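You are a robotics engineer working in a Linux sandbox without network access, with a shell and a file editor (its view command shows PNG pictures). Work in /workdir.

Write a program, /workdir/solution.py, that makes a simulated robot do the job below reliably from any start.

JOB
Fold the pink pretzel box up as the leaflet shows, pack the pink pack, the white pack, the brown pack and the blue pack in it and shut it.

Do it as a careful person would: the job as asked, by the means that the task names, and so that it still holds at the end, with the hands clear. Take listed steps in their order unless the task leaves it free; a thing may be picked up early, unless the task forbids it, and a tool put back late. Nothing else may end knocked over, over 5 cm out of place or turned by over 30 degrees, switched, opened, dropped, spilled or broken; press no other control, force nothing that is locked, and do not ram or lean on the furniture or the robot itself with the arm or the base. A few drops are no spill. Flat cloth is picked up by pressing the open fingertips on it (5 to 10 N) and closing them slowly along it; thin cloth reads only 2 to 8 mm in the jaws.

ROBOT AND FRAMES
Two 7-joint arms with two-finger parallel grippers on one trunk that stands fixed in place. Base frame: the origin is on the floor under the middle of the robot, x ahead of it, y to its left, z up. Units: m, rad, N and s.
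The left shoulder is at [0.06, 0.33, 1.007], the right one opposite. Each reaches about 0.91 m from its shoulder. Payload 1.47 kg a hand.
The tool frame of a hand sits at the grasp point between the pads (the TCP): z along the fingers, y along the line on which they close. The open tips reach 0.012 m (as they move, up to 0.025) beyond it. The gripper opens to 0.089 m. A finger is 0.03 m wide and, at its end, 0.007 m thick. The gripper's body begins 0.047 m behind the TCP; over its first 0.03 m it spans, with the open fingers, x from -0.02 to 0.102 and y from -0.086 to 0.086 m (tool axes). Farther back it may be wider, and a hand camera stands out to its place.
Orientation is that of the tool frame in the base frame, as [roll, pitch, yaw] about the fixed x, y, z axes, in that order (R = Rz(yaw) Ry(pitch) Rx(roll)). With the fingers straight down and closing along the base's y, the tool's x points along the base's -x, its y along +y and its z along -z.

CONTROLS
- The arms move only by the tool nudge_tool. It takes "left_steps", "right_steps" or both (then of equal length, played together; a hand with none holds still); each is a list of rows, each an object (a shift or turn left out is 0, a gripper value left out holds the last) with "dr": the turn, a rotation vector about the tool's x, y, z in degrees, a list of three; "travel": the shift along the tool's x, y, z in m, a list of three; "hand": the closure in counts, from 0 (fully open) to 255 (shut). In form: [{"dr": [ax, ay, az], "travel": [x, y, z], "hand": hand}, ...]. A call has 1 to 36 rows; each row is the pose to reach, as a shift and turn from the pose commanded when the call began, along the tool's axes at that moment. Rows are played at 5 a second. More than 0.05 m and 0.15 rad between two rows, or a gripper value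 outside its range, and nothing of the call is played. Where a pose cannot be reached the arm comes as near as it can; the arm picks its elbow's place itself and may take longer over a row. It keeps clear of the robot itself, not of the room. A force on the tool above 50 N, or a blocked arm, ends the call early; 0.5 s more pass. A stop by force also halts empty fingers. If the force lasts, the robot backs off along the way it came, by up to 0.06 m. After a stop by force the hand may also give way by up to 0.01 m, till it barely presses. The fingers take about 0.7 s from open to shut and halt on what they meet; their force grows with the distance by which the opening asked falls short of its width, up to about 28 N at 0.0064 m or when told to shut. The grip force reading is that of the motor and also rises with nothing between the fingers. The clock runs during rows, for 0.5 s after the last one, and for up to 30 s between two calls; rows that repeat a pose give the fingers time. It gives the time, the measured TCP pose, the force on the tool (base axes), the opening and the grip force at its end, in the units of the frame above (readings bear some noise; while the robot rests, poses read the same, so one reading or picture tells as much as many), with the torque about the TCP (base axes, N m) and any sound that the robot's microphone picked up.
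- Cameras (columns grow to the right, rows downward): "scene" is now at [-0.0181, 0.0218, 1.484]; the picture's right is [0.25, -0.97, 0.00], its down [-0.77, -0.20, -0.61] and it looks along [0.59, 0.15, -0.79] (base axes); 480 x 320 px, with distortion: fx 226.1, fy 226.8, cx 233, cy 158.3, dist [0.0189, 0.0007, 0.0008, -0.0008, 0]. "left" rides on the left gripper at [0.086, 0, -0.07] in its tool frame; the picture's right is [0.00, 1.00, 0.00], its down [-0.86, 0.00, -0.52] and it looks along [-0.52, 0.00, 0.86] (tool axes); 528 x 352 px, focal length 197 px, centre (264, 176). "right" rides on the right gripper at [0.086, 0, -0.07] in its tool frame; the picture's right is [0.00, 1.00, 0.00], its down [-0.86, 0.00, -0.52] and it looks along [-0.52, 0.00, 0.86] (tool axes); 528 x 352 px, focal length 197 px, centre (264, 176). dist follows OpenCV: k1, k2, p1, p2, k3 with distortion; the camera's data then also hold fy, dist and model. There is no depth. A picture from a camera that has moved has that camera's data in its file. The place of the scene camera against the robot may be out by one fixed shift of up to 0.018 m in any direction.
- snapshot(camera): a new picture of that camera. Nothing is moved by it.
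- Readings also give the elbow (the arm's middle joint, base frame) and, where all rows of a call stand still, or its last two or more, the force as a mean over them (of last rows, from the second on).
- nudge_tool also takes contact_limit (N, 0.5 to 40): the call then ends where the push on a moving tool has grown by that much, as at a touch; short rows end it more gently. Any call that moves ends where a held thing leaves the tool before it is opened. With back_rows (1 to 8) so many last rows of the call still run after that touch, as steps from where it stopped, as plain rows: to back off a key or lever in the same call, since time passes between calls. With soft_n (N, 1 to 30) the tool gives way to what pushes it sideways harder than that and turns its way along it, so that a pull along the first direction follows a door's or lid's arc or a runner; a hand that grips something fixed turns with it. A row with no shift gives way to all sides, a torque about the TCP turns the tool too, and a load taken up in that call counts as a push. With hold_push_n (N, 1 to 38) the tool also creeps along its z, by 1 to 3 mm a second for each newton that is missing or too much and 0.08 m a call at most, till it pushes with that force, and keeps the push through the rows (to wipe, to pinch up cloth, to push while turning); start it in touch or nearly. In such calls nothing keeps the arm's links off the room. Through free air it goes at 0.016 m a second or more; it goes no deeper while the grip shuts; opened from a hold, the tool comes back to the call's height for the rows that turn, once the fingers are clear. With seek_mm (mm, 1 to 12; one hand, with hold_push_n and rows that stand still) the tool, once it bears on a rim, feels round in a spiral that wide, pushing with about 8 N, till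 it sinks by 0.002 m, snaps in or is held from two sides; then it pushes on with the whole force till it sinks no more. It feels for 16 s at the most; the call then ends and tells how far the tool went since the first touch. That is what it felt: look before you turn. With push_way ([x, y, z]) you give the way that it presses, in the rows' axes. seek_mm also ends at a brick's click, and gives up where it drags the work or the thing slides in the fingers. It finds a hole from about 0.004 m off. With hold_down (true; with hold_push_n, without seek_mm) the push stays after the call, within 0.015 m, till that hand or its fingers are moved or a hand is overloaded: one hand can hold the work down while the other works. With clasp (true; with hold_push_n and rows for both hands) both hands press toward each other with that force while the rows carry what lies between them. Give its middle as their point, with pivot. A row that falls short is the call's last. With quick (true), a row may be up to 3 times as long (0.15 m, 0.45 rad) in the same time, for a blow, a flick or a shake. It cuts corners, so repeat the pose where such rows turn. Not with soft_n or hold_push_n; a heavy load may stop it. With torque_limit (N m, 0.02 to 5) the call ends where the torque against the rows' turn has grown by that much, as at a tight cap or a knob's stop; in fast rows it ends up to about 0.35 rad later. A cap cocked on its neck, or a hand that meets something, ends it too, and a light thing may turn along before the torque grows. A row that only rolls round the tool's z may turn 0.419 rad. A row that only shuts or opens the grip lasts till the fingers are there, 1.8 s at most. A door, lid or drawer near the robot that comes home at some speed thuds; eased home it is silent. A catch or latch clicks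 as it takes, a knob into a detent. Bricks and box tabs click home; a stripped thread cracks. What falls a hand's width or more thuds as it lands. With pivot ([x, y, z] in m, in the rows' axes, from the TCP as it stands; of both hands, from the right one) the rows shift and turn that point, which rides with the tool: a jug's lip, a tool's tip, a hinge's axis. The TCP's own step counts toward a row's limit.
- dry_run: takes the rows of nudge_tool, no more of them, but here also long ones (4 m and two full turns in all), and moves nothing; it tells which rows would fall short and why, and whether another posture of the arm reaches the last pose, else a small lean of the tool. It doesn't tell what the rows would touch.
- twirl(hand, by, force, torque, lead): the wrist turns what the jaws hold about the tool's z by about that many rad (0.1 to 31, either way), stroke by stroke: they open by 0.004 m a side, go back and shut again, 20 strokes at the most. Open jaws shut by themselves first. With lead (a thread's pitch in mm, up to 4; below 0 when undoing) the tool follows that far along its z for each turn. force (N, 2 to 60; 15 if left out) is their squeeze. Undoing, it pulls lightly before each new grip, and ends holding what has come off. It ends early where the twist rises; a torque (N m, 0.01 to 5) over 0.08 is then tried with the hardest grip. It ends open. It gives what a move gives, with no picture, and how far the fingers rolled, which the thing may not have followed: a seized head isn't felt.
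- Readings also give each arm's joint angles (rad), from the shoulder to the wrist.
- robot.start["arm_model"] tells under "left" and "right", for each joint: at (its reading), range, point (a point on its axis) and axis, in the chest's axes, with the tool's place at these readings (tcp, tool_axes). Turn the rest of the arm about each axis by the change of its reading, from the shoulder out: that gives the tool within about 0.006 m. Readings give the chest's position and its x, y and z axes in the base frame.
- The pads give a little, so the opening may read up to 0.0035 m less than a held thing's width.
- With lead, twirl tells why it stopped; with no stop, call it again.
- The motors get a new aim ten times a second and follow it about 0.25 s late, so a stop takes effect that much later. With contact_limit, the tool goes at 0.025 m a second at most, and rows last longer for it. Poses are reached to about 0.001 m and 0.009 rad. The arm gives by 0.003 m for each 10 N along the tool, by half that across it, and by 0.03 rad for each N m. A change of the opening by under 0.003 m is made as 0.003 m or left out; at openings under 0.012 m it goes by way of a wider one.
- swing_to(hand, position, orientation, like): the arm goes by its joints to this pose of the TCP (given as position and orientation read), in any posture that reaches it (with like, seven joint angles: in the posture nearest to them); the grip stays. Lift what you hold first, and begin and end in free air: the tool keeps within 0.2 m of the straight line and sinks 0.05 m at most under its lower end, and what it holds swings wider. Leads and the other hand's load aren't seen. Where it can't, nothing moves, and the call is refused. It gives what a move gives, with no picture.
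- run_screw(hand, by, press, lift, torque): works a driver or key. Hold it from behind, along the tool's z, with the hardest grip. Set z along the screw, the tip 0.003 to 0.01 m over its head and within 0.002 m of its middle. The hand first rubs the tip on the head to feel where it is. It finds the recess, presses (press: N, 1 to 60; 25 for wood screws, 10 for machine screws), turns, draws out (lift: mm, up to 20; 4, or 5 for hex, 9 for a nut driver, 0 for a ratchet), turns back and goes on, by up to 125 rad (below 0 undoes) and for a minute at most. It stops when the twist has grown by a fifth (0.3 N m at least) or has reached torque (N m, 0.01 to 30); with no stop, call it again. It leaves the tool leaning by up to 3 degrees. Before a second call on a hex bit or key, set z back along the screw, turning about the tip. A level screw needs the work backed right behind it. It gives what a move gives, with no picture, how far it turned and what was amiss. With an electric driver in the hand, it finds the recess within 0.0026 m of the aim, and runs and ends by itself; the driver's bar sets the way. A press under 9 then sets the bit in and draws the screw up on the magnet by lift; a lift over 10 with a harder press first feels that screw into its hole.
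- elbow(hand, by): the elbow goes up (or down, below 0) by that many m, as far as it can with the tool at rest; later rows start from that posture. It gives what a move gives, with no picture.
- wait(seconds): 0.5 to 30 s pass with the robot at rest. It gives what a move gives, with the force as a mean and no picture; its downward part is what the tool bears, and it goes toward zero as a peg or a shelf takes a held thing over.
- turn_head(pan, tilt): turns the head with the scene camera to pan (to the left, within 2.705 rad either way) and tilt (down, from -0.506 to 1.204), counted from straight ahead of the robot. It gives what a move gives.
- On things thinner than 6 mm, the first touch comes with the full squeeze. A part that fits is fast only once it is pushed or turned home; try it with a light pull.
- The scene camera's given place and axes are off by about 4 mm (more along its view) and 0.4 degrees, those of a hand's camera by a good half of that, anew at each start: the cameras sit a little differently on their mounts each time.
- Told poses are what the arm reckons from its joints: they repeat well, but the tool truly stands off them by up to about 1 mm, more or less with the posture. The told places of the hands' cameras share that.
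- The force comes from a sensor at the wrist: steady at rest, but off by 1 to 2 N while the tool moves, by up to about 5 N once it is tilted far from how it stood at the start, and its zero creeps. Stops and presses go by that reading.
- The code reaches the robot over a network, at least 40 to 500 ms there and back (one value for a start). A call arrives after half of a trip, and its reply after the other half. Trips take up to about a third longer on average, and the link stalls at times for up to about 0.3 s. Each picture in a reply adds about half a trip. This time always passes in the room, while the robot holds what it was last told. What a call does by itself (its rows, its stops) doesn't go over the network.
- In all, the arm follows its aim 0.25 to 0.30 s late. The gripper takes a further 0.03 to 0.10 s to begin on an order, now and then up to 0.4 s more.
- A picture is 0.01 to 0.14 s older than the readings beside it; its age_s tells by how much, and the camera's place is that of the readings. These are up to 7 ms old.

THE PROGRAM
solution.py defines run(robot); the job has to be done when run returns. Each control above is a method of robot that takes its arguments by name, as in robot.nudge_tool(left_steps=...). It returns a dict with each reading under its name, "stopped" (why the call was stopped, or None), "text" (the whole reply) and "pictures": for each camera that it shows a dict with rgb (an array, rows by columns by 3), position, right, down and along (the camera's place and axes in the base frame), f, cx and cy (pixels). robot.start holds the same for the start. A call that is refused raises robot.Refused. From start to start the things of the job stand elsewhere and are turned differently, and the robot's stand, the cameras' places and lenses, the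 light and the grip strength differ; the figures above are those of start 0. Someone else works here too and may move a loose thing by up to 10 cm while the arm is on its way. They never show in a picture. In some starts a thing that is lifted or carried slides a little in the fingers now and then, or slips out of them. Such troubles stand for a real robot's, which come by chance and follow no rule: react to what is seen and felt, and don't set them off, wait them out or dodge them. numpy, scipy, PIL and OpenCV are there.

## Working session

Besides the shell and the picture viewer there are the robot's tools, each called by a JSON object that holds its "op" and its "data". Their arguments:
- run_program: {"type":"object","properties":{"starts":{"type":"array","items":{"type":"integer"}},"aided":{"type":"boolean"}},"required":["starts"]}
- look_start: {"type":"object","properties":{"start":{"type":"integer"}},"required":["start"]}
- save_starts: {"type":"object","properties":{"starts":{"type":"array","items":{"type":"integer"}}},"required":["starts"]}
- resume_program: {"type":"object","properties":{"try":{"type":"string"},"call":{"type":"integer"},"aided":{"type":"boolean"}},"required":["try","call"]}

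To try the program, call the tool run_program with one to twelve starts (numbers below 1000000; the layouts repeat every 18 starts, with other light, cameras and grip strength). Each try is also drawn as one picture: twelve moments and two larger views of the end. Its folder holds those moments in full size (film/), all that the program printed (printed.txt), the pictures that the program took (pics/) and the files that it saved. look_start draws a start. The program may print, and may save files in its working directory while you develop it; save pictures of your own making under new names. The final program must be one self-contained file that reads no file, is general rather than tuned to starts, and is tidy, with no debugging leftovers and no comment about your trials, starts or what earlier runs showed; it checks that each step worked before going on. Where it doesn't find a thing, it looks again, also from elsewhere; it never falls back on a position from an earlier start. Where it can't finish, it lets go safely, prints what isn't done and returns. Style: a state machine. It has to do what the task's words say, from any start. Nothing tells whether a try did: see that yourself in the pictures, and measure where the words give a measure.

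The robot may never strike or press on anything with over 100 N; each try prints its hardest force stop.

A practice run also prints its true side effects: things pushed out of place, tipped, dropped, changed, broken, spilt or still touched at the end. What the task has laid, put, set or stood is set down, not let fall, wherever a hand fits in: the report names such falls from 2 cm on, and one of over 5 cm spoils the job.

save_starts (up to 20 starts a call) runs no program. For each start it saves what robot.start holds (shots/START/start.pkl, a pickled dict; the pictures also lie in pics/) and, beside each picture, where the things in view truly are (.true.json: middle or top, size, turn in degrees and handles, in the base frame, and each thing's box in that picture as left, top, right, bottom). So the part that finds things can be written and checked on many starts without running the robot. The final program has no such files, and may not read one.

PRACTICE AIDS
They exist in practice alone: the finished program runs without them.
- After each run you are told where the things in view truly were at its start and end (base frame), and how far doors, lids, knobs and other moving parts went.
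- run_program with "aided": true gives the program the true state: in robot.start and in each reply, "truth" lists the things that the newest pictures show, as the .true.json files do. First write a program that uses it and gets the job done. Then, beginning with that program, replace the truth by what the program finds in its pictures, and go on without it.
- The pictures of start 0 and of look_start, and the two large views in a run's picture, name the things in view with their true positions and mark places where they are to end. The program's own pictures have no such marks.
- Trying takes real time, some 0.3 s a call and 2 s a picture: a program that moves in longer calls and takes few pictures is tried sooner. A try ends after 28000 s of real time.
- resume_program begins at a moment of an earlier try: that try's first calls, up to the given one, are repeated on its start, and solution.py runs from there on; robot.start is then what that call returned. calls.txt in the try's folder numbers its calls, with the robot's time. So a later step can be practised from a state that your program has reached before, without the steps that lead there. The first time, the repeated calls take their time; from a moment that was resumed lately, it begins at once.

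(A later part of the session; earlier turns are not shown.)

```bash
cd /workdir && cat dev/job.py
```

```text
# ---------------------------------------------------------------- the job

STEPS = {'fold_sides': 'the sides are not up', 'fold_ears': 'the ears are not in',
         'raise_front': 'the front wall is not up', 'lock_front': 'the inner wall is not in its slots',
         'raise_back': 'the back wall is not up', 'fold_wings': 'the wings and the flap are not in',
         'fill': 'not every pack is in the box', 'shut': 'the lid is not shut'}
FOLDS = {'fold_sides': [[f'{side} side'] for side in SIDES],                  # what each step may leave half done
         'fold_ears': [[f'{side} {end} ear'] for side in SIDES for end in ENDS],
         'raise_front': [['front wall', 'wall top']], 'lock_front': [['front wall', 'wall top'], ['inner wall']],
         'raise_back': [['back wall', 'lid'], ['flap']], 'fold_wings': [['lid'], ['far wing'], ['near wing'], ['flap']],
         'shut': [['back wall', 'lid'], ['flap']]}
TRAY = {'far side': 90, 'near side': 90, 'front wall': 90, 'wall top': 87, 'inner wall': 93,
        'far front ear': 90, 'near front ear': 90}
# colour: where it is set down in the box (u, v, heading), how far it is pushed aside, where it is gripped
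STOWAGE = {'pink': ((22, -33, 90), -23, 0), 'white': ((-34, -21, 0), -23, 0),
           'brown': ((-22, 39, 90), 23, 0), 'blue': ((24, 47, 0), 0, 22)}
EAR_IN = 36                      # further in than this, an ear hides behind the rest of the box
MOST_SURVEYS, MOST_VISITS = 8, 30                                # of one state, at any one stage of the job


class Job:
    """The state machine. Each state gives the next one; after a setback it goes on with a new survey."""

    def __init__(self, robot):
        self.rig = Rig(robot)
        self.left, self.right = self.rig.left, self.rig.right
        self.todo, self.to_stow = list(STEPS), list(STOWAGE)
        self.box, self.table, self.packs = Box(500, 150, 0), None, {}
        self.hold, self.load, self.calibrated = None, None, False

    def run(self):
        state, visits = self.survey, Counter()
        while state:
            visit = state, len(self.todo), len(self.to_stow)
            visits[visit] += 1
            if visits[visit] > (MOST_SURVEYS if state == self.survey else MOST_VISITS):
                self.let_go()
                break
            try:
                state = state()
            except (Setback, ValueError, cv2.error) as reason:
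                print(f'{state.__name__}: {reason}')
                self.let_go()
                state = self.survey
        print('Not done: ' + ', '.join(STEPS[step] for step in self.todo) + '.' if self.todo else 'Done.')

    def next_step(self):
        return getattr(self, self.todo[0])

    def step_done(self):
        self.todo.pop(0)
        return self.next_step() if self.todo else None

    def let_go(self):
        """Put down what is held and lift both hands clear, whatever has happened."""
        holder, self.hold = self.hold and self.hold.hand, None
        for arm in (self.left, self.right) if holder == 'right' else (self.right, self.left):
            for action in (self.put_down, self.open_up, lambda arm: arm.withdraw(150)):
                try:
                    action(arm)
                except Setback as reason:
                    print(f'letting go: {reason}')

    def put_down(self, arm):
        """Take a pack that is still in the fingers back to where it came from, or note where it has fallen."""
        if arm.carrying:
            name, grip = self.load
            if arm.blocked:
                carry_pack(arm, self.packs[name], grip, HIGH + 6)
                set_pack_down(arm, self.packs[name], grip)
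            else:
                self.packs[name] = Frame(*arm.tip[:2], heading(arm.axes[:, 0]))

    def open_up(self, arm):
        """Open wide, so that no sprung panel stays wedged between the fingers."""
        arm.carrying = False
        if arm.opening > 1.5 and arm.height < 230:
            arm.move(arm.shifted(width=OPEN), close=12)

    # ------------------------------------------------------------ where things are and where they belong

    @property
    def locked(self):
        return 'lock_front' not in self.todo

    def loose_folds(self, box):
        return [name for name, angle in box.angles.items() if angle and not (self.locked and name in TRAY)]

    @property
    def loose(self):
        return self.loose_folds(self.box)

    def in_place(self, distance, degrees):
        """Whether the box stands well for the next step; a lid that is on its way up can be shut anywhere."""
        return self.box.near(self.station(self.locked), distance, degrees) or (self.box.lid_is_up and not self.to_stow)

    def station(self, locked):
        """Where the box is worked on: there the panels that are to be lifted next overhang the table's edge."""
        inward, y, yaw = (135, 20, 18) if locked else (88, 130, -16)
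        y -= np.interp(self.table.edge, (270, 380), (50, 0))         # the left hand cannot work close to its shoulder
        return Frame(self.table.edge + inward, np.clip(y, self.table.left_end - 650, self.table.left_end - 375), yaw)

    def check_box(self, sight, held=False):
        """Follow the box in a new picture."""
        box = fit_box(self.box, [sight], self.loose, 2.0 if held else 20.0)
        require(box or held, 'the box is not where it was')
        self.box = box or self.box
        return sight

    def stand_by(self, arm):
        """Wait beside the box, looking at it."""
        v, z = (-190, 165) if arm is self.right else (290, 280 if self.box.lid_is_up else 165)
        place = self.box.pose((10, v, z), grip_axes(0), arm.width)
        if not arm.is_at(place):
            arm.travel(place)
        return arm.look()

    def unpin(self):
        if self.hold:
            arm, self.hold = getattr(self, self.hold.hand), None
            arm.withdraw()
            self.stand_by(arm)

    def pin(self, hold):
        """Have one hand pin the box in this way; gives the other hand."""
        arm, other = (self.left, self.right) if hold.hand == 'left' else (self.right, self.left)
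        if self.hold is not hold:
            self.unpin()
            self.check_box(self.stand_by(other))
            arm.travel(hold.over(self.box, 110 - hold.point[2]))
            self.check_box(other.look())
            require(self.in_place(14, 4), 'the box has moved')
            hold.apply(arm, self.box)
            self.hold, self.box = hold, self.box.folded(hold.folds)
            self.check_box(other.look())
        return other

    # ------------------------------------------------------------ getting ready

    def survey(self):
        """Find the table, the box and the packs, looking from other places until they are all plain to see."""
        sights, box, found = [], None, {}
        for x, spread in ((500, 0), (640, -60), (430, 120)):
            for arm, y in ((self.left, 290 + spread), (self.right, -230 - spread)):
                arm.travel(BASE.pose((x, y, 285), grip_axes(0, 180, 25)), height=240)
            sights += [self.left.look(), self.right.look()]
            box = box or self.find_box(sights[-2:])
            if box:
                self.box = box
                if not self.calibrated:
                    box = self.calibrate(sights[-2:])
                self.table = Table(sights)
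                found = find_packs(sights, self.table)
                if all(name in found and found[name][0] > CERTAIN for name in self.to_stow):
                    break
        require(box, 'the box was not found')
        self.packs.update({name: place for name, (score, place) in found.items()
                           if score > CERTAIN or name not in self.packs})
        require(set(self.to_stow) <= set(self.packs), 'a pack was not found')
        return self.clear

    def find_box(self, sights):
        """The box as it was last seen or with the folds of the step in hand read anew, whichever fits better."""
        guesses = [search_box(self.box, sights)]
        if not self.calibrated:
            return self.fit_with_mounts(guesses[0], sights)
        for _ in range(2):
            box = guesses[-1]
            for names in FOLDS.get(self.todo[0], ()):
                box = read_folds(box, sights, *names)
            guesses.append(search_box(box, sights))
        fits = [fit_box(box, sights, self.loose_folds(box)) for box in guesses]
        return max(filter(None, fits), key=lambda fit: fit.agreement, default=None)

    def fit_with_mounts(self, box, sights):
        self.left.mount[:] = self.right.mount[:] = 0
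        return fit_box(box, sights, mounts=(self.left.mount, self.right.mount))

    def calibrate(self, sights):
        """Find how the hand cameras sit on their mounts, from views of the blank from several sides."""
        for arm, v, camera in ((self.left, 200, 90), (self.left, -10, -90), (self.right, -140, -90)):
            x, y, _ = self.box.world((0, v, 0))
            if arm is self.right:
                self.left.travel(BASE.pose((430, 450, 240), grip_axes(0)))
                y = min(y, 60)
            arm.travel(BASE.pose((min(x - 30, 540), y, 200), grip_axes(camera)))
            sights = sights + [arm.look()]
        box = self.fit_with_mounts(self.box, sights)
        require(box, 'the views of the blank do not agree')
        self.box, self.calibrated = box, True
        return box

    def work_area(self):
        """A map of all that the box and the fingers will still sweep over."""
        stops = [self.box] + [self.station(locked) for locked in (False, True)[self.locked:]]
        areas = []
        for start, end in zip(stops, stops[1:]):
            front = -135 if end.yaw == stops[-1].yaw else -228
            areas += [rectangle(start.toward(end, share), (-160, 160), (front, 380)) for share in np.linspace(0, 1, 8)]
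        return on_map(areas)

    def parking_place(self, name, pack, grip):
        """The nearest roomy place for that pack from which an upright hand can take it."""
        xs, ys, _ = np.moveaxis(table_grid(MAP_X, MAP_Y, 0), -1, 0)
        others = [footprint(place, 12) for other, place in self.packs.items() if other != name]
        taken = ~self.table.bare | on_map(others + [corners for corners, _ in self.box.faces().values()])
        shoulder, busy = self.right.kinematics.shoulder, self.work_area()
        handy = (np.hypot(xs - shoulder[0], ys - shoulder[1]) < 660) & (xs < self.table.edge + 250)
        options = []
        for yaw in (pack.yaw,) if grip.lean else (0, 90, -90):
            in_the_way = share_under(busy, yaw, 43, 48) > 0.001
            fits = handy & (share_under(taken, yaw, 44, 48) < 0.001) & ~(in_the_way & (grip.lean == 0))
            cost = (np.hypot(xs - pack.x, ys - pack.y) + abs(wrapped(yaw - pack.yaw)) / 3 + 150 * in_the_way
                    + 900 * share_under(taken & (xs > self.table.edge + 10), yaw, 70, 85)
                    + 3 * np.maximum(self.table.edge + 75 - xs, 0))
            options += [(cost[i, j], Frame(xs[i, j], ys[i, j], yaw)) for i, j in np.argwhere(fits)]
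        tried = []
        for _, place in sorted(options, key=lambda option: option[0]):
            if not any(place.near(other, 25, 1) for other in tried):
                if grip.suits(self.right, place) and Grip().suits(self.right, place):
                    return place
                tried.append(place)
        raise Setback(f'there is no room for the {name} pack')

    def plan_grip(self, pack, behind=0.0):
        """The end of the pack to turn the camera to, and the grip, that keep the hand back from the table's rear.

        For a pack that is out of the fingers' range it gives the way out to it, and FAR_TOUCH.
        """
        outward = heading(pack.origin - self.right.kinematics.shoulder)
        body = np.array([(x, y, -70) for x, y in ((102, -35), (102, 35), (0, -86), (0, 86))])
        options = []
        for lean in (0, 10, 20, 28, 36):
            for end in (0, 180):
                grip, turned = Grip(lean, behind), Frame(pack.x, pack.y, wrapped(pack.yaw + end))
                askew = abs(wrapped(turned.yaw - outward))
                tip, R, _ = grip.pose(turned, 0)
                rear = ((tip + body @ R.T) @ (1, 0, -0.45)).max() + 0.45 * TABLE - self.table.edge
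                if askew < (100 if lean else 160) and grip.suits(self.right, turned):
                    options.append((max(rear, 360) + 0.4 * lean + 0.02 * askew, turned, grip))
        if not options:
            return Frame(pack.x, pack.y, outward), FAR_TOUCH
        return min(options, key=lambda option: option[0])[1:]

    def make_way(self, arm):
        """Take a hand out of the other one's way."""
        place = BASE.pose((self.table.edge + 60, 470 if arm is self.left else -330, 220), grip_axes(0), arm.width)
        if not arm.is_at(place):
            arm.travel(place)

    def look_at_pack(self, name, place, grip, height):
        """Look down on the pack that is thought to lie at `place`; gives where it does lie."""
        pose = over_pack(self.right, place, grip, height)
        if not self.right.is_at(pose):
            self.right.move(pose, close=35)
        seen = refine_pack(self.right.look(), name, place)
        del self.packs[name]
        require(seen, f'the {name} pack is not where it was')
        self.packs[name] = seen
        return seen

    def in_the_box(self, place):
        return self.locked and np.abs(self.box.local(place.origin)).max() < WALL

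    def roomier_place(self, name, place):
        """A place near a hemmed-in pack at which the fingers fit round it."""
        if self.in_the_box(place):
            return self.box.child(*STOWAGE[name][0])
        return max((place.child(0, y, 0) for y in (-35, 35)),
                   key=lambda side: self.table.bare[on_map([footprint(side, 15)])].mean())

    def approach(self, place, grip):
        if np.linalg.norm((self.left.tip - place.origin)[:2]) < 330 or self.left.tip[1] < place.y + 200:
            self.make_way(self.left)
        self.right.travel(over_pack(self.right, place, grip, 110))

    def pick_up(self, name, place, grip):
        """Close in on a pack, looking again on the way, and grip it. Gives False if it turns out to lie elsewhere."""
        self.approach(place, grip)
        for height in (110, 65, 65, 65):
            before, place = place, self.look_at_pack(name, place, grip, height)
            if not place.near(before, 25, 25):
                return False
            if height < 100 and place.near(before, 6, 8):
                break
        if not take_pack(self.right, place, grip):
            if not self.look_at_pack(name, place, grip, 65).near(place, 6, 8):
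                return False
            draw_pack(self.right, place, self.roomier_place(name, place), Grip(grip.lean))
            raise Setback(f'the {name} pack could not be gripped where it lay')
        self.table.bare |= on_map([footprint(place, 8)])
        self.load = name, grip
        return True

    def draw_nearer(self, name, place):
        self.approach(place, FAR_TOUCH)
        if self.look_at_pack(name, place, FAR_TOUCH, 110).distance(place) < 6:
            goal = place.child(-50, 0, 0)
            draw_pack(self.right, place, goal, FAR_TOUCH)
            self.look_at_pack(name, goal, FAR_TOUCH, 110)

    def park(self, name):
        """Move a pack to a bare place that is easy to reach."""
        place, grip = self.plan_grip(self.packs[name])
        if grip is FAR_TOUCH:
            return self.draw_nearer(name, place)
        goal = self.parking_place(name, place, grip)
        if self.pick_up(name, place, grip):
            carry_pack(self.right, goal, grip, LOW if 'fold_sides' in self.todo else HIGH)
            set_pack_down(self.right, goal, grip)
            self.packs[name] = goal

    def clear(self):
        """Park the next pack that is in the way or awkward to reach."""
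        busy = self.work_area()
        for name in sorted(self.to_stow, key=lambda name: self.packs[name].x):
            place, grip = self.plan_grip(self.packs[name])
            if grip.lean or (np.any(busy & on_map([footprint(place, 0)])) and not self.in_the_box(place)):
                self.park(name)
                return self.clear
        return self.align

    def align(self):
        """Bring the box to its station."""
        goal = self.station(self.locked)
        self.unpin()
        self.check_box(self.stand_by(self.left))
        for _ in range(9):
            if self.in_place(5, 2):
                return self.next_step()
            if self.locked:
                grip_front_wall(self.right, self.box)
                slide_by_front_wall(self.right, self.box, goal)
                release_front_wall(self.right)
            else:
                drag(self.rig, self.box, goal)
            self.box = self.box.at(goal)
            sight = self.stand_by(self.left)
            self.box = search_box(self.box, [sight])
            self.check_box(sight)
        raise Setback('the box would not come to its station')

    # ------------------------------------------------------------ the leaflet's steps

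    def fold(self, name, hinge, camera, length, last, enough, **how):
        """Fold one panel with the left hand until it is seen to stay up."""
        for _ in range(5):
            if self.box.angles[name] >= enough:
                return
            fold_panel(self.left, hinge(), camera, length, last, **how)
            self.left.move(hinge().pose((8, 0, 150), grip_axes(camera), OPEN))
            sight = self.left.look()
            self.box = read_folds(self.box.folded({name: last / 2}), [sight], name)
            self.check_box(sight, held=True)
        require(self.box.angles[name] >= enough, f'the {name} would not stay up')

    def fold_sides(self):
        self.pin(FLOOR_FRONT)
        for side, s in SIDES.items():
            self.fold(side + ' side', lambda: self.box.child(s * SIDE, 40, 90 - 90 * s), 90 * s, 54, 149, 48,
                      overhang=side == 'near')
        return self.step_done()

    def ears_out(self, end):
        return [side for side in SIDES if self.box.angles[f'{side} {end} ear'] < EAR_IN]

    def fold_ears(self):
        for end, hold in (('back', FLOOR_FRONT), ('front', FLOOR_BACK)):
            for _ in range(3):
                ears = {side: f'{side} {end} ear' for side in self.ears_out(end)}
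                if not ears:
                    break
                arm = self.pin(hold)
                arm.move(arm.shifted(width=0), close=45)
                for side, ear in ears.items():
                    fold_ear(arm, self.box, side, end)
                    self.box = self.box.folded({ear: 83, side + ' side': 58})
                sight = self.stand_by(arm)
                for ear in ears.values():
                    seen = read_folds(self.box, [sight], ear)
                    if seen.angles[ear] < EAR_IN:
                        self.box = seen
                self.check_box(sight, held=True)
            require(not self.ears_out(end), f'a {end} ear would not stay in')
        return self.step_done()

    def square_sides(self):
        """Stand the sides upright and keep them so by pressing on the back ears."""
        if self.hold is not BACK_EARS:
            arm = self.pin(FLOOR_BACK)
            arm.move(arm.shifted(width=0), close=45)
            for side in SIDES:
                straighten_side(arm, self.box, side)
                self.box = self.box.folded({side + ' side': 74})
            self.stand_by(arm)
            self.pin(BACK_EARS)

    def raise_front(self):
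        self.pin(FLOOR_BACK)
        for _ in range(3):
            raise_front_wall(self.right, self.box)
            sight = self.stand_by(self.right)
            self.box = read_folds(self.box.folded({'front wall': 45, 'wall top': 8}), [sight], 'front wall')
            self.check_box(sight, held=True)
            if self.box.angles['front wall'] > 25:
                return self.step_done()
        raise Setback('the front wall would not stay up')

    def lock_front(self):
        self.square_sides()
        self.rig.clicks = 0
        before, self.box = self.box, self.box.folded({'front wall': 49, 'wall top': 39, 'inner wall': 64})
        roll_inner_wall(self.right, before)
        self.hold = None
        self.left.withdraw(85)
        press_tabs(self.left, self.right, self.box)
        release_front_wall(self.right)
        self.box = self.box.folded(TRAY)
        self.stand_by(self.right)
        require(self.rig.clicks >= 2, 'the tabs did not click home')
        self.step_done()
        return self.align

    def raise_back(self):
        self.check_box(self.stand_by(self.left))
        grip_front_wall(self.right, self.box)
        for side in SIDES:
            tuck_ear(self.left, self.box, side)
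            self.box = self.box.folded({side + ' back ear': 90})
        self.stand_by(self.left)
        release_front_wall(self.right)
        self.pin(FLOOR_MIDDLE)
        raise_back_wall(self.left, self.box)
        self.box = self.box.folded({'back wall': 3, 'lid': 8, 'flap': 34})
        return self.step_done()

    def fold_wings(self):
        self.pin(LID_FLAT)
        self.box = self.box.folded({'back wall': 0, 'lid': 0})
        for side, s in SIDES.items():
            self.fold(side + ' wing', lambda: self.box.child(s * WING, 248, 90 - 90 * s), 90 * s, 46, 175, 80,
                      overhang=side == 'near')
        self.fold('flap', lambda: self.box.child(15, FLAP, 90), -90, 45, 158, 70, narrow=40)
        self.stand_by(self.left)
        self.unpin()
        self.check_box(self.left.look())
        return self.step_done()

    def fill(self):
        """Put the next pack in the box; one that has fallen into it, or lies askew there, is taken up again."""
        arm, name = self.right, self.to_stow[0]
        (u, v, yaw), push, behind = STOWAGE[name]
        place, grip = self.plan_grip(self.packs[name], behind)
        if grip.lean:
            self.park(name)
        if grip.lean or not self.pick_up(name, place, grip):
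            return self.clear
        if self.box.local(place.origin)[1] < -150:
            carry_pack(arm, self.box.child(u, -155, yaw), grip, LOW)
        carry_pack(arm, self.box.child(u, v, yaw), grip, HIGH)
        seen = fit_box(self.box, [self.stand_by(self.left)], self.loose)
        require(seen and seen.near(self.box, 5, 2.5), 'the box has moved')
        goal = self.box.child(u, v, yaw)
        set_pack_down(arm, goal, grip, CARD)
        place = self.look_at_pack(name, goal, grip, 80)
        require(place.near(goal, 6 if push else 15, 10), f'the {name} pack lies askew')
        if push:
            push_pack(arm, goal, push)
            goal = goal.child(0, push, 0)
            place = self.look_at_pack(name, goal, grip, 80)
            require(place.near(goal, 12, 15), f'the {name} pack did not move aside')
        self.to_stow.pop(0)
        return self.fill if self.to_stow else self.step_done()

    def shut(self):
        self.pin(FRONT_STOP)
        stand_lid_up(self.left, self.box)
        tip_lid(self.left, self.box, (62, 35, 18, 38), (77, 34, 18, 35), (90, 35, 18, 34), (90, 48, 20, 32),
                (90, 60, 30, 28), (90, 65, 55, 24), (90, 68, 90, 22))
        self.hold = None
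        steer_flap(self.right, self.box)
        tip_lid(self.left, self.box, (90, 74, 90, 18), (90, 78.5, 90, 14))
        self.right.move(before_box(self.box, -112, 66), before_box(self.box, -200, 130), step=15)
        self.box = self.box.folded({'back wall': 88, 'lid': 89, 'flap': 90})
        press_lid_home(self.left, self.box)
        self.stand_by(self.left)
        sight = self.stand_by(self.right)
        self.box = read_folds(self.box, [sight], 'lid')
        require(self.box.angles['lid'] > 82, 'the lid sprang open')
        return self.step_done()


def run(robot):
    Job(robot).run()
```

```bash
cd /workdir && cat dev/skills.py
```

```text
# ---------------------------------------------------------------- holding and moving the box

def settle_on(arm, newtons):
    """Press down, and go on pressing while the other hand works."""
    for push in (newtons / 2, newtons):
        arm.press(push, -Z)
        arm.move(arm.shifted(arm.force * (0.7, 0.7, 0) * newtons / push))
    arm.press(newtons, -Z, rows=4, hold_down=True)


class Hold:
    """A way of pinning the box: which hand presses where, how it stands, how hard it presses and what that folds."""

    def __init__(self, hand, point, axes, width, newtons, folds=()):
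        self.hand, self.point, self.axes, self.width, self.newtons = hand, np.array(point), axes, width, newtons
        self.folds = dict(folds)

    def over(self, box, height):
        return box.pose(self.point + Z * height, self.axes, self.width)

    def apply(self, arm, box):
        arm.move(self.over(box, max(70 - self.point[2], 22)))
        arm.tare()
        arm.lower(self.over(box, 6))
        settle_on(arm, self.newtons)
        require(-23 < arm.height - self.point[2] < 6, f'the {self.hand} hand did not come down on the card')


class Backstop(Hold):
    """The finger tips only stand against a wall, so that the box cannot slide that way."""

    def apply(self, arm, box):
        aside = box.child(0, -7, 0)
        arm.move(self.over(aside, 30))
        arm.tare()
        arm.lower(self.over(aside, 0), self.over(box, 0))


FLOOR_FRONT = Hold('right', (0, -45, 3), grip_axes(0, 270, 35), 0, 28)
FLOOR_BACK = Hold('left', (0, 45, 3), grip_axes(0, 90, 30), 0, 28)
BACK_EARS = Hold('left', (0, 88, 53), grip_axes(90), OPEN, 16, {'far side': 91, 'near side': 91})
FLOOR_MIDDLE = Hold('right', (40, -10, 1), grip_axes(0, 290, 8), 0, 30)
LID_FLAT = Hold('right', (0, 185, 3), grip_axes(0, 270, 25), 0, 25)
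FRONT_STOP = Backstop('right', (0, -102, 38), grip_axes(270, 270, 25), OPEN, 0)


def drag(rig, box, goal):
    """Slide the open blank under the tips of both hands, which go a little further since they slip."""
    def at(arm, place, z):
        if arm is rig.left:
            return place.world((0, back, z)), grip_axes(0), 0.0
        return place.world((0, front, z)), grip_axes(10, 190, lean), 0.0
    front, back = (-170, 200) if box.angles['front wall'] < 10 else (0, 250)
    for lean in (0, 15, 30):
        if all(rig.right.reaches(at(rig.right, place, z)) for place in (box, goal) for z in (0, 110)):
            break
    arms = (rig.left, rig.right)
    for arm in arms:
        arm.travel(at(arm, box, 25))
        arm.tare()
        arm.lower(at(arm, box, 6 + PAD * abs(arm.aim_axes[2, 0])))
    for arm in arms:
        arm.press(8, -Z, hold_down=True)
    way = max(8, *(np.linalg.norm(at(arm, goal, 0)[0] - at(arm, box, 0)[0]) for arm in arms))
    last = 0.55 if lean else 1.15 + 5 / way                      # a leaning wrist must stay away from the trunk
    places = [box.toward(goal, share) for share in np.linspace(0, last, min(36, 4 + int(way / 10)))]
    rig.move_both(*[[at(arm, place, arm.aim[2] - TABLE) for place in places] for arm in arms], hold_push_n=8)
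    for arm in arms:
        arm.withdraw()


def at_front_wall(box, z, width):
    return box.pose((0, -EAR, z), grip_axes(0), width)


def grip_front_wall(arm, box):
    arm.travel(at_front_wall(box, 70, 34))
    arm.tare()
    arm.lower(at_front_wall(box, 25, 34))
    arm.move(at_front_wall(box, 25, 0), at_front_wall(box, 25, 0), close=12)
    require(2.5 < arm.opening < 9, 'the front wall is not in the fingers')


def slide_by_front_wall(arm, box, goal):
    arm.move(*[at_front_wall(box.toward(goal, share), 26, 0) for share in np.linspace(0, 1, 5)],
             at_front_wall(goal, 24.5, 0), step=10, spin=2.5)


def release_front_wall(arm):
    arm.move(arm.shifted(width=30), close=10)
    arm.move(arm.raised(110))


# ---------------------------------------------------------------- folding
# A `hinge` is a frame on a crease with x along the flat panel; r is the distance out from that crease.

NOD = 15.0                       # keeps the left wrist clear of its shoulder at the lid's near corner


def outer_pad(hinge, camera, r, z, lean, width=OPEN, nod=0.0):
    """The pose that has the end of the outer finger's pad at r, z. `nod` tips the wrist towards the camera's side."""
    axes = grip_axes(camera, 0, lean) @ turn(Y, -nod)
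    return hinge.pose(np.array([r, 0, z]) - turn(Y, lean) @ X * width / 2, axes, width)


def against_panel(length, degrees):
    """Where the end of an upright finger stands (r, z) when it holds a panel at that angle."""
    cos, sin = polar(1, degrees)
    if degrees <= 90:
        overlap = np.interp(degrees, (0, 30, 50, 70, 90), (0, 0, 2, 7, 14))
        return np.array([length * cos + CARD / 2 * sin, length * sin - overlap])
    return np.array([(length - 14) * cos + CARD / 2 * sin, (length - 14) * sin + CARD / 2 * (1 - cos)])


def fold_panel(arm, hinge, camera, length, last, overhang=False, narrow=OPEN):
    """Carry a flat panel's edge up on a finger pad, and push the panel over to `last`, since card springs back."""
    lean = 6 if overhang else 4
    at = lambda r, z: outer_pad(hinge, camera, r, z, lean, np.interp(r, (-20, 15), (narrow, OPEN)))
    arm.travel(at(length + 7, 18))
    arm.tare()
    if overhang:
        arm.lower(at(length + 7, -4), at(length + 3, -4))
    else:
        arm.move(at(length + 5, 6), at(length + 4, 2), step=6)
        arm.press(3.5, -Z)
    arm.press(6, hinge.axes @ -X, rows=10)
    off_edge = lambda point: (point - at(length, 0)[0]) @ hinge.axes
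    if not overhang and off_edge(arm.tip)[0] > -8:
        arm.press(14, -Z)
    offset = np.array([max(off_edge(arm.aim)[0], -10), off_edge(arm.tip)[2]])
    arm.move(*[at(*against_panel(length, a) + offset * np.interp(a, (45, 100), (1, 0)))
               for a in np.r_[0:40:4.5, 44:last:8, last]])
    arm.move(*[at(*against_panel(length, a)) for a in np.arange(last, 85, -15)],
             at(14, length - 5), at(16, length + 25))
    arm.resync()


def fold_ear(arm, box, side, end):
    """Sweep an ear round its crease into the box."""
    def at(degrees, lift=0.0):
        along, inward = polar(42, degrees)
        u = 92 - inward + np.interp(degrees, (40, 85), (PAD, -PAD))
        z = np.interp(degrees, (20, 90, 150), (12, 30, 22))
        return box.pose((SIDES[side] * u, ENDS[end] * (EAR + along + 13), z + lift), grip_axes(0))
    arm.travel(at(-45, 60), height=90)
    arm.move(at(-45), step=15)
    arm.move(*[at(a) for a in np.linspace(-25, 168, 22)], step=12)
    arm.move(at(135), at(120, 65), step=15)


def straighten_side(arm, box, side):
    """Push a side that has sagged outward upright again."""
    at = lambda u, z: box.pose((SIDES[side] * (u + PAD), -50, z), grip_axes(0))
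    arm.travel(at(124, 85), height=90)
    arm.move(at(124, 36), step=20)
    arm.move(at(86, 36), at(104, 40), step=10)
    arm.move(at(108, 90))


def scoop(arm, hinge, camera, length, last, nod=0.0):
    """Get a finger pad under a row of panels where it overhangs the table, and swing the row up."""
    pad = lambda r, z, lean=20.0: outer_pad(hinge, camera, r, z, lean, nod=nod * lean / 20)
    arm.travel(pad(length + 10, 22))
    arm.tare()
    arm.lower(pad(length + 8, -10))
    arm.strained = True
    arm.move(pad(length - 3.5, -10), step=6)
    arm.move(*[pad(*polar(length - np.interp(a, (0, 40, 90), (4, 12, 17)), a), np.interp(a, (40, 90), (20, 0)))
               for a in np.r_[0:last:10, last]], step=12)


def front_hinge(box, u=0.0):
    return box.child(u, -WALL, -90)


def raise_front_wall(arm, box):
    hinge = front_hinge(box, -64)
    scoop(arm, hinge, 90, 112, 102)
    arm.move(outer_pad(hinge, 90, 10, 95, 0), outer_pad(hinge, 90, 45, 88, 0), outer_pad(hinge, 90, 100, 80, 0),
             outer_pad(hinge, 90, 110, 130, 0), step=15)
    arm.resync()


def straddle(hinge, wall, inner, along, lean, width=None):
    """The inner finger's tip on the inner wall and the outer one's on the front wall, which stand at these angles."""
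    tip = polar(54, wall) + polar(4.7, wall + min(inner - wall - 12, 90)) + polar(along, inner)
    tip += polar(CARD / 2, inner - 90) + (0, CARD / 2)
    normal, across = polar(1, wall - 90), polar(1, -lean)
    if width is None:
        width = (CARD / 2 - (tip - (0, CARD / 2)) @ normal) / (across @ normal)
    return outer_pad(hinge, 90, *(tip + across * width), lean, width)


def roll_inner_wall(arm, box):
    """Roll the inner wall over the front ears, and keep it pinched against the front wall."""
    hinge = front_hinge(box, 54)
    at = lambda r, z, lean, width: outer_pad(hinge, 90, r, z, lean, width)
    if box.angles['inner wall'] < 30:
        arm.travel(at(122, 45, 45, 0))
        arm.move(at(75, 45, 45, 0), step=12)
        start = [straddle(hinge, 40, 85, 32, 45, 0), straddle(hinge, 65, 115, 32, 45, 30)]
    else:                        # it is creased already and leans in by itself
        arm.travel(at(80, 55, 45, 68))
        start = [at(44, 26, 45, 68), at(24, 39, 45, 60)]
    arm.move(*start, *[straddle(hinge, *state) for state in (
        (83, 140, 32, 45, 46), (89, 165, 33, 43), (90, 190, 35, 36), (90, 215, 36, 25), (90, 240, 36, 12),
        (90, 250, 36, 8), (90, 260, 36, 3), (90, 270, 36, 0))], step=8, close=6)
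    pinch = hinge.pose((-2.4, 0, 18), grip_axes(90))
    arm.move(pinch, pinch)
    require(2.5 < arm.opening < 9, 'the inner wall did not come down against the front wall')


def press_tabs(arm, pincher, box):
    """Press on the top of the pinched wall, ever harder, until both tabs have clicked home."""
    over = lambda v, z: box.pose((-68, v, z), grip_axes(65, 185, 16))
    with suppress(Setback):
        arm.rig.call('elbow', hand=pincher.hand, by=0.1)
    arm.move(over(25, 100))
    arm.move(over(-EAR, 74), step=20)
    arm.tare()
    arm.lower(over(-EAR, 62))
    arm.press(10, -Z)
    arm.press(20, -Z, hold_down=True)
    pincher.move(pincher.shifted(width=16), close=16)
    for newtons in (20, 29, 38):
        if arm.rig.clicks < 2:
            arm.press(newtons, -Z)
    arm.withdraw(80)
    arm.move(over(25, 100))


def tuck_ear(arm, box, side):
    """Push a back ear flat against its side, so that it springs back no further than square."""
    def at(degrees, z=24.0):
        along, across = polar(45, degrees)
        return box.pose((SIDES[side] * (85 - across / 2), 86.5 + along + PAD, z), grip_axes(90), across + 9)
    arm.travel(at(60, 85), height=85)
    arm.move(at(60), step=15)
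    arm.move(*[at(a) for a in range(70, 181, 10)], step=10, close=8)
    arm.move(*[at(a) for a in (160, 130, 100, 80)], at(80, 85), step=15, close=15)


def raise_back_wall(arm, box):
    """Scoop the lid up, pull the back wall upright by it, and lay the lid back for its wings to be folded."""
    hinge = box.child(-60, LID, 90)
    grip = lambda point, width=0.0: hinge.pose((point[0], 0, point[1]), grip_axes(-90), width)
    along_lid = lambda wall, lid, length: polar(54, wall) - (54, 0) + polar(length, lid)
    scoop(arm, hinge, -90, 212, 90, NOD)
    arm.move(outer_pad(hinge, -90, CARD / 2, 190, 0, 8), close=20)
    arm.move(grip((0, 190)), grip((0, 190)))
    arm.tare()
    arm.move(*[grip(along_lid(a, np.interp(a, (45, 90), (90, 104)), 178)) for a in range(20, 91, 10)], step=10)
    pull = hinge.axes @ turn(Y, -104) @ X
    arm.press(6, pull, rows=12)
    upright = arm.force @ pull < -3
    arm.move(*[grip(along_lid(wall, lid, 167) + (0, 17)) for wall, lid in
               ((75, 100), (55, 90), (35, 75), (20, 60), (10, 45), (5, 30), (2, 20))], step=14)
    arm.move(arm.shifted(width=50), close=12)
    arm.resync()
    arm.move(arm.raised(185), step=15)
    require(upright, 'the back wall did not come up')


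def behind_box(box, u, v, z, lean=35.0):
    return box.pose((u, v, z), grip_axes(0, 90, lean) @ turn(Y, NOD * u / 72))


def behind_lid(box, u, wall, lid, along, lean):
    """Shut finger tips on the lid's outside, so far along it, with the back wall and the lid at these angles."""
    off = CARD + 4.7 * abs(math.sin(math.radians(wall + lid + lean)))
    v, z = (WALL, 0) + polar(54, wall) + polar(along, wall + lid) + polar(off, wall + lid - 90)
    return behind_box(box, u, v, z, lean)


def stand_lid_up(arm, box):
    """Lift the lid by its overhanging corner, unless it is up already, and bring the fingers down behind its crease."""
    if box.lid_is_up:
        arm.travel(behind_box(box, 0, 280, 70, 40))
    else:
        arm.travel(behind_box(box, -72, FLAP + 30, 22, 40))
        arm.tare()
        arm.lower(behind_box(box, -72, FLAP + 24, -14, 40))
        arm.move(behind_box(box, -72, FLAP + 3, -14, 40), step=8)
        arm.move(*[behind_lid(box, *state, 40) for state in
                   ((-72, 0, 10, 160), (-68, 5, 25, 152), (-60, 15, 45, 148), (-30, 25, 65, 140))], step=12)
    arm.move(behind_lid(box, 0, 45, 42, 18, 40), step=12)
    arm.tare()


def tip_lid(arm, box, *states):
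    """Ease the lid forward. Pushed near its crease, it stands the back wall up first, and its wings clear the ears."""
    for state in states:
        arm.move(behind_lid(box, 0, *state), step=7)
        require(np.linalg.norm(arm.force) < 8, 'the lid caught on something')


def before_box(box, v, z, lean=18.0):
    return box.pose((0, v, z), grip_axes(270, 270, lean), OPEN)


def steer_flap(arm, box):
    """Push the flap in over the front wall, and stay there as its guide."""
    arm.move(before_box(box, -110, 42, 25), before_box(box, -116, 58), before_box(box, -90, 59), step=8)


def press_lid_home(arm, box):
    arm.move(behind_lid(box, 0, 90, 87, 90, 0), step=6)
    arm.tare()
    arm.press(8, -Z, rows=12)
    shut = arm.height < 58
    arm.withdraw()
    require(shut, 'the lid did not go down')


# ---------------------------------------------------------------- handling the packs
# A pack's frame has x along its length; the fingers close across it.

GRIP_HEIGHT, SPREAD, SQUEEZED = 10.0, PACK[1] + 12, PACK[1] - 3
LOW, HIGH = 28.0, 66.0           # lifts that clear the other packs and the tray, and the box's walls


class Grip:
    """How a pack is held: the wrist's lean, how far behind the pack's middle the fingers are, and how high up."""

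    def __init__(self, lean=0.0, behind=0.0):
        self.lean, self.behind = lean, behind
        self.height = GRIP_HEIGHT + 5 * math.sin(math.radians(lean))

    def pose(self, place, lift, width=SQUEEZED):
        return place.pose((-self.behind, 0, self.height + lift), grip_axes(0, 180, self.lean), width)

    def suits(self, arm, place):
        return all(arm.reaches(self.pose(place, lift)) for lift in (0, 100))


FAR_TOUCH = Grip(42, 5)          # for a finger tip on a pack at the end of the arm's reach


def over_pack(arm, place, grip, height):
    """A pose from which the camera looks nearly straight down on that pack, so that a tilted one is not misplaced."""
    poses = [place.pose((-behind, 0, height), grip_axes(0, 180, max(lean, grip.lean)), SPREAD)
             for behind, lean in ((20, 22), (35, 10), (35, 0), (0, 0))]
    return next(filter(arm.reaches, poses), poses[-1])


def take_pack(arm, pack, grip):
    """Go down round the pack, less far at first if it lies on something, and grip it. Gives False if that failed."""
    arm.move(grip.pose(pack, 52, SPREAD))
    for lift in (0,) if pack.lies_flat else (17, 0):
        arm.tare()
        arm.move(grip.pose(pack, lift, SPREAD), step=6, contact_limit=4)
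        if arm.height > 2 * PACK[2] - 3:
            break
        height = arm.aim[2] - TABLE
        arm.move(arm.shifted(width=SQUEEZED), arm.shifted(width=SQUEEZED), close=8)
        if arm.blocked and arm.opening < SPREAD - 4:
            arm.carrying, grip.height = True, height
            return True
        arm.move(arm.shifted(width=SPREAD))
    arm.move(arm.raised(70), step=20)
    return False


def draw_pack(arm, place, goal, grip):
    """Draw a pack aside by pressing on its top; one that stands on edge falls flat."""
    arm.move(grip.pose(place, 60, 0), close=35)
    arm.tare()
    arm.move(grip.pose(place, 5, 0), step=6, contact_limit=2)
    arm.press(3, -Z)
    arm.move(arm.shifted(goal.origin - place.origin), step=5, hold_push_n=3, push_way=(-Z @ arm.aim_axes).tolist())
    arm.withdraw(70)


def carry_pack(arm, place, grip, lift):
    arm.move(arm.raised(grip.height + lift), step=20)
    arm.glide(grip.pose(place, lift))


def set_pack_down(arm, place, grip, floor=0.0):
    arm.tare()
    arm.move(Grip(grip.lean, grip.behind).pose(place, floor + 2), step=8, contact_limit=5)
    require(arm.height < grip.height + floor + 12, 'the pack came down on something')
    arm.carrying, width = False, arm.opening + 6
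    arm.move(arm.shifted(width=width), arm.shifted(width=width), arm.shifted(Z * 55, width), step=14)


def push_pack(arm, place, by):
    """Push a pack that lies in the box sideways, to its left or (below 0) its right."""
    side = math.copysign(1, by)
    at = lambda y, z, width=0.0: place.pose((0, y, z), grip_axes(0), width)
    arm.move(at(-side * 46, 65), at(-side * 46, 30), step=15)
    arm.lower(at(-side * 46, 9))
    arm.move(at(by - side * 39.5, 9), at(by - side * 46, 9), step=6)
    arm.move(arm.raised(65), step=20)
```

```bash
cd /workdir && cat dev/core.py
```

```text
"""Fold the pretzel box as its leaflet shows, pack the four packs into it and shut it.

One hand pins the card while the other folds it. Everything is found with the hand cameras, by fitting
a model of the box to the pictures. Lengths are in mm and angles in degrees.
"""
import math
import re
from collections import Counter
from contextlib import suppress
from itertools import product

import cv2
import numpy as np
from scipy.spatial.transform import Rotation

X, Y, Z = np.eye(3)
TABLE = 740.0                    # height of the table top
OPEN, PAD = 89.0, 15.2           # the gripper's widest opening; half a finger's width
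GIVE = 0.55                      # how far the arm yields, in mm per newton
CARD, PACK = 1.6, (74.0, 52.0, 21.0)
SIDE, WALL, EAR, LID, FLAP, WING = 83.5, 87.1, 84.8, 141.1, 308.0, 80.0   # creases, from the floor's middle
SIDES, ENDS = {'far': 1, 'near': -1}, {'back': 1, 'front': -1}


class Setback(Exception):
    """Something did not come out as it should have."""


def require(condition, otherwise):
    if not condition:
        raise Setback(otherwise)


# ---------------------------------------------------------------- geometry

def turn(axis, degrees):
    return Rotation.from_rotvec(np.asarray(axis, float) * math.radians(degrees)).as_matrix()


def polar(length, degrees):
    return length * np.array([math.cos(math.radians(degrees)), math.sin(math.radians(degrees))])


def wrapped(degrees):
    return (degrees + 180) % 360 - 180


def heading(vector):
    return math.degrees(math.atan2(vector[1], vector[0]))


def grip_axes(camera, toward=0.0, lean=0.0):
    """Tool axes, fingers down: the camera on heading `camera`, the wrist leaning to heading `toward`."""
    return turn([*polar(1, toward + 90), 0], lean) @ turn(Z, camera) @ np.diag([1.0, -1.0, -1.0])


def tip_reach(width):
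    """How far the finger tips stand out beyond the TCP; they swing on an arc."""
    return math.sqrt(55.0 ** 2 - (width / 2 - 9.0) ** 2) - 29.8


class Frame:
    """A place on the table and a heading."""

    def __init__(self, x, y, yaw):
        self.x, self.y, self.yaw = x, y, yaw
        self.origin, self.axes = np.array([x, y, TABLE]), turn(Z, yaw)

    def world(self, point):
        return self.origin + np.asarray(point, float) @ self.axes.T

    def local(self, point):
        return (np.asarray(point, float) - self.origin) @ self.axes

    def child(self, u, v, yaw):
        return Frame(*self.world((u, v, 0))[:2], self.yaw + yaw)

    def toward(self, other, share):
        x, y, _ = self.origin + share * (other.origin - self.origin)
        return Frame(x, y, self.yaw + share * (other.yaw - self.yaw))

    def distance(self, other):
        return float(np.linalg.norm(self.origin - other.origin))

    def near(self, other, distance, degrees):
        return self.distance(other) < distance and abs(self.yaw - other.yaw) < degrees

    def pose(self, point, axes, width=0.0):
        return self.world(point), self.axes @ axes, width


BASE = Frame(0.0, 0.0, 0.0)


# ---------------------------------------------------------------- the arms

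class Kinematics:
    def __init__(self, start, hand):
        model, chest = start['arm_model'][hand], np.array(start['chest position'])
        self.rest, self.range = np.array(model['at']), np.array(model['range'])
        self.points = (np.array(model['point']) + chest) * 1000
        self.axes = np.array(model['axis']) / np.linalg.norm(model['axis'], axis=1)[:, None]
        self.tcp = (np.array(model['tcp']) + chest) * 1000
        self.tool = np.array(model['tool_axes']).T
        self.shoulder, self.sign = self.points[0], np.sign(self.axes[0, 2])

    def forward(self, q):
        turns = Rotation.from_rotvec(self.axes * (q - self.rest)[:, None]).as_matrix()
        R, t, points, axes = np.eye(3), np.zeros(3), np.empty((7, 3)), np.empty((7, 3))
        for i in range(7):
            points[i], axes[i] = R @ self.points[i] + t, R @ self.axes[i]
            t, R = t + R @ (self.points[i] - turns[i] @ self.points[i]), R @ turns[i]
        return R @ self.tcp + t, R @ self.tool, points, axes

    def inverse(self, tcp, tool):
        """Joint angles with the elbow up, and whether they reach that pose with room to spare."""
        bearing = math.radians(heading(tcp - self.shoulder))
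        q = np.array([self.sign * bearing, 0.3, 0.0, 1.8, 0.0, 1.0, 0.0])
        roll = self.forward(q)[1].T @ tool
        q[6] = self.sign * math.atan2(roll[1, 0] - roll[0, 1], roll[0, 0] + roll[1, 1])
        free = [0, 1, 3, 4, 5, 6]
        for _ in range(60):
            t, R, points, axes = self.forward(q)
            miss = np.r_[tcp - t, 300 * Rotation.from_matrix(tool @ R.T).as_rotvec()]
            if np.linalg.norm(miss) < 0.2:
                break
            J = np.vstack([np.cross(axes, t - points).T, 300 * axes.T])[:, free]
            dq = np.linalg.solve(J.T @ J + 400 * np.eye(6), J.T @ miss)
            q[free] += dq / max(1, np.abs(dq).max() / 0.4)
        q[6] = (q[6] + math.pi) % (2 * math.pi) - math.pi
        spare = np.minimum(q - self.range[:, 0], self.range[:, 1] - q).min()
        return q, np.linalg.norm(miss) < 1 and spare > 0.08 and q[3] > 0.7

    def sag(self, start, end):
        """How far the tool sinks under the straight line on a swing between these joint angles."""
        heights = [self.forward(q)[0][2] for q in np.linspace(start, end, 9)]
        return max(np.linspace(heights[0], heights[-1], 9) - heights)


class Arm:
    """One arm. A pose is (the point midway between the finger tips, tool axes, opening)."""

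    def __init__(self, rig, hand):
        self.rig, self.hand = rig, hand
        self.kinematics = Kinematics(rig.robot.start, hand)
        self.width, self.zero, self.mount = min(self.opening, OPEN), np.zeros(3), np.zeros(6)
        self.carrying = False
        self.resync()

    def reading(self, name):
        return np.array(self.rig.reply[self.hand + '_' + name])

    @property
    def axes(self):
        return Rotation.from_euler('xyz', self.reading('orientation')).as_matrix()

    @property
    def opening(self):
        return float(self.reading('width')) * 1000

    @property
    def tip(self):
        return self.reading('position') * 1000 + self.axes[:, 2] * tip_reach(self.width)

    @property
    def height(self):
        return self.tip[2] - TABLE

    @property
    def force(self):
        return self.reading('wrist_force') - self.zero

    @property
    def blocked(self):
        """Whether something keeps the fingers from closing as far as they were told to."""
        return self.opening > self.width + 1.3

    def tare(self):
        self.zero = self.reading('wrist_force')

    def resync(self):
        """Take the measured pose for the commanded one, as the robot does after a stop."""
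        self.aim, self.aim_axes, self.strained = self.tip, self.axes, False

    def shifted(self, by=0.0, width=None):
        return self.aim + by, self.aim_axes, self.width if width is None else width

    def raised(self, height):
        return self.shifted(Z * max(0.0, TABLE + height - self.aim[2]))

    def is_at(self, pose):
        return np.linalg.norm(self.tip - pose[0]) < 12 and np.linalg.norm(self.axes - pose[1]) < 0.1

    def reaches(self, pose):
        tip, R, width = pose
        return self.kinematics.inverse(tip - R[:, 2] * tip_reach(width), R)[1]

    def rows(self, poses):
        tcp = self.aim - self.aim_axes[:, 2] * tip_reach(self.width)
        return [{'travel': ((tip - R[:, 2] * tip_reach(width) - tcp) @ self.aim_axes / 1000).tolist(),
                 'dr': Rotation.from_matrix(self.aim_axes.T @ R).as_rotvec(degrees=True).tolist(),
                 'hand': int(round(255 * np.clip(1 - width / OPEN, 0, 1)))} for tip, R, width in poses]

    def subdivide(self, poses, step, spin, close):
        out, (p0, R0, w0) = [], self.shifted()
        for p1, R1, w1 in poses:
            twist = Rotation.from_matrix(R0.T @ R1).as_rotvec(degrees=True)
            n = math.ceil(max(1, np.linalg.norm(p1 - p0) / step, np.linalg.norm(twist) / spin, abs(w1 - w0) / close))
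            out += [(p0 + (p1 - p0) * k, R0 @ turn(twist, k), w0 + (w1 - w0) * k) for k in np.arange(1, n + 1) / n]
            p0, R0, w0 = p1, R1, w1
        return out

    def move(self, *poses, step=35.0, spin=7.0, close=25.0, **options):
        """Go through the poses. Gives False if a touch ended the move, which takes a `contact_limit`."""
        poses = self.subdivide(poses, step, spin, close)
        while poses:
            require(self.blocked or not self.carrying, f'the {self.hand} hand is empty')
            batch = poses[:36]
            stopped = self.rig.call('nudge_tool', **{self.hand + '_steps': self.rows(batch)}, **options)['stopped']
            row = re.search(r'row (\d+)', stopped or '')
            played = int(np.clip(int(row.group(1)), 1, len(batch))) if row else len(batch)
            self.aim, self.aim_axes, self.width = batch[played - 1]
            miss = 0 if self.strained else np.linalg.norm(self.tip - self.aim) - np.linalg.norm(self.force)
            if stopped or miss > 4:
                self.resync()
            if not stopped:
                require(miss < 15, f'the {self.hand} arm fell short')
            elif 'left the tool' in stopped:
                require(not self.carrying, f'the {self.hand} hand lost what it held')
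                played = min(played, max(len(poses) - 1, 1))
            else:
                require('contact_limit' in options, f'the {self.hand} arm was stopped: {stopped}')
                return False
            poses = poses[played:]
        return True

    def lower(self, *poses):
        """Go gently through what should be free air."""
        require(self.move(*poses, step=10, contact_limit=6), f'the {self.hand} hand met something on its way')

    def press(self, newtons, way, rows=8, **options):
        """Creep along `way` until the tool pushes with that force."""
        self.strained = True
        self.move(*[self.shifted()] * rows, hold_push_n=float(np.clip(newtons - self.zero @ way, 1, 38)),
                  push_way=(way @ self.aim_axes).tolist(), **options)
        self.aim = self.aim + way * ((self.tip - self.aim - GIVE * self.force) @ way)

    def withdraw(self, height=110.0):
        """Ease off whatever the hand presses on and go straight up."""
        tip = self.tip
        self.strained = True
        self.move((tip, self.aim_axes, self.width), (tip + Z * 25, self.aim_axes, self.width), step=6)
        self.resync()
        self.move(self.raised(height))

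    def glide(self, pose):
        """Go to the pose in a straight line, turning the way round that keeps the wrist off its stop."""
        (p0, R0, _), (p1, R1, width) = self.shifted(), pose
        bearings = [heading(p - self.kinematics.shoulder) for p in (p0, p1)]
        swing = np.diff([bearing + wrapped(heading(R[:, 0]) - bearing) for bearing, R in zip(bearings, (R0, R1))])[0]
        tilt = Rotation.from_matrix((turn(Z, swing) @ R0).T @ R1).as_rotvec(degrees=True)
        shares = np.linspace(0, 1, 2 + int(abs(swing) / 45))[1:]
        self.move(*[(p0 + (p1 - p0) * k, turn(Z, swing * k) @ R0 @ turn(tilt, k), width) for k in shares], spin=8)

    def travel(self, pose, height=110.0):
        """Rise to that height, or higher where the swing sags, swing over to the pose and come down to it."""
        tip, R, width = pose
        above = lambda: tip + Z * max(0.0, TABLE + height - tip[2])
        behind = R[:, 2] * tip_reach(self.width)
        posture = self.kinematics.inverse(above() - behind, R)[0]
        height += np.clip(self.kinematics.sag(self.reading('joint angles'), posture) - 12, 0, 45)
        if self.aim[2] < TABLE + height - 5:
            self.move(self.raised(height))
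        over = above()
        try:
            stopped = self.rig.call('swing_to', hand=self.hand, position=((over - behind) / 1000).tolist(),
                                    orientation=Rotation.from_matrix(R).as_euler('xyz').tolist(),
                                    like=posture.tolist())['stopped']
        except Setback:
            self.glide((over, R, self.width))
        else:
            self.resync()
            require(not stopped, f'the {self.hand} arm was stopped: {stopped}')
            self.aim, self.aim_axes = over, R
        if over[2] > tip[2] or abs(width - self.width) > 1:
            self.move(pose, close=45)

    def look(self):
        return Sight(self.rig.call('snapshot', camera=self.hand)['pictures'][self.hand], self.mount)


class Rig:
    """The robot, its latest readings and the number of clicks heard."""

    def __init__(self, robot):
        self.robot, self.reply, self.clicks = robot, robot.start, 0
        self.left, self.right = Arm(self, 'left'), Arm(self, 'right')

    def move_both(self, left, right, **options):
        """Take both hands through their poses, one row each."""
        stopped = self.call('nudge_tool', left_steps=self.left.rows(left), right_steps=self.right.rows(right),
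                            **options)['stopped']
        for arm, poses in ((self.left, left), (self.right, right)):
            arm.aim, arm.aim_axes, arm.width = poses[-1]
            if stopped or np.linalg.norm(arm.tip - arm.aim) > 15:
                arm.resync()

    def call(self, control, **arguments):
        try:
            reply = getattr(self.robot, control)(**arguments)
        except self.robot.Refused as refusal:
            raise Setback(f'{control} was refused: {refusal}') from refusal
        self.clicks += str(reply.get('heard')).count('click')
        self.reply = {**self.reply, 'stopped': None, **reply}
        return self.reply
```

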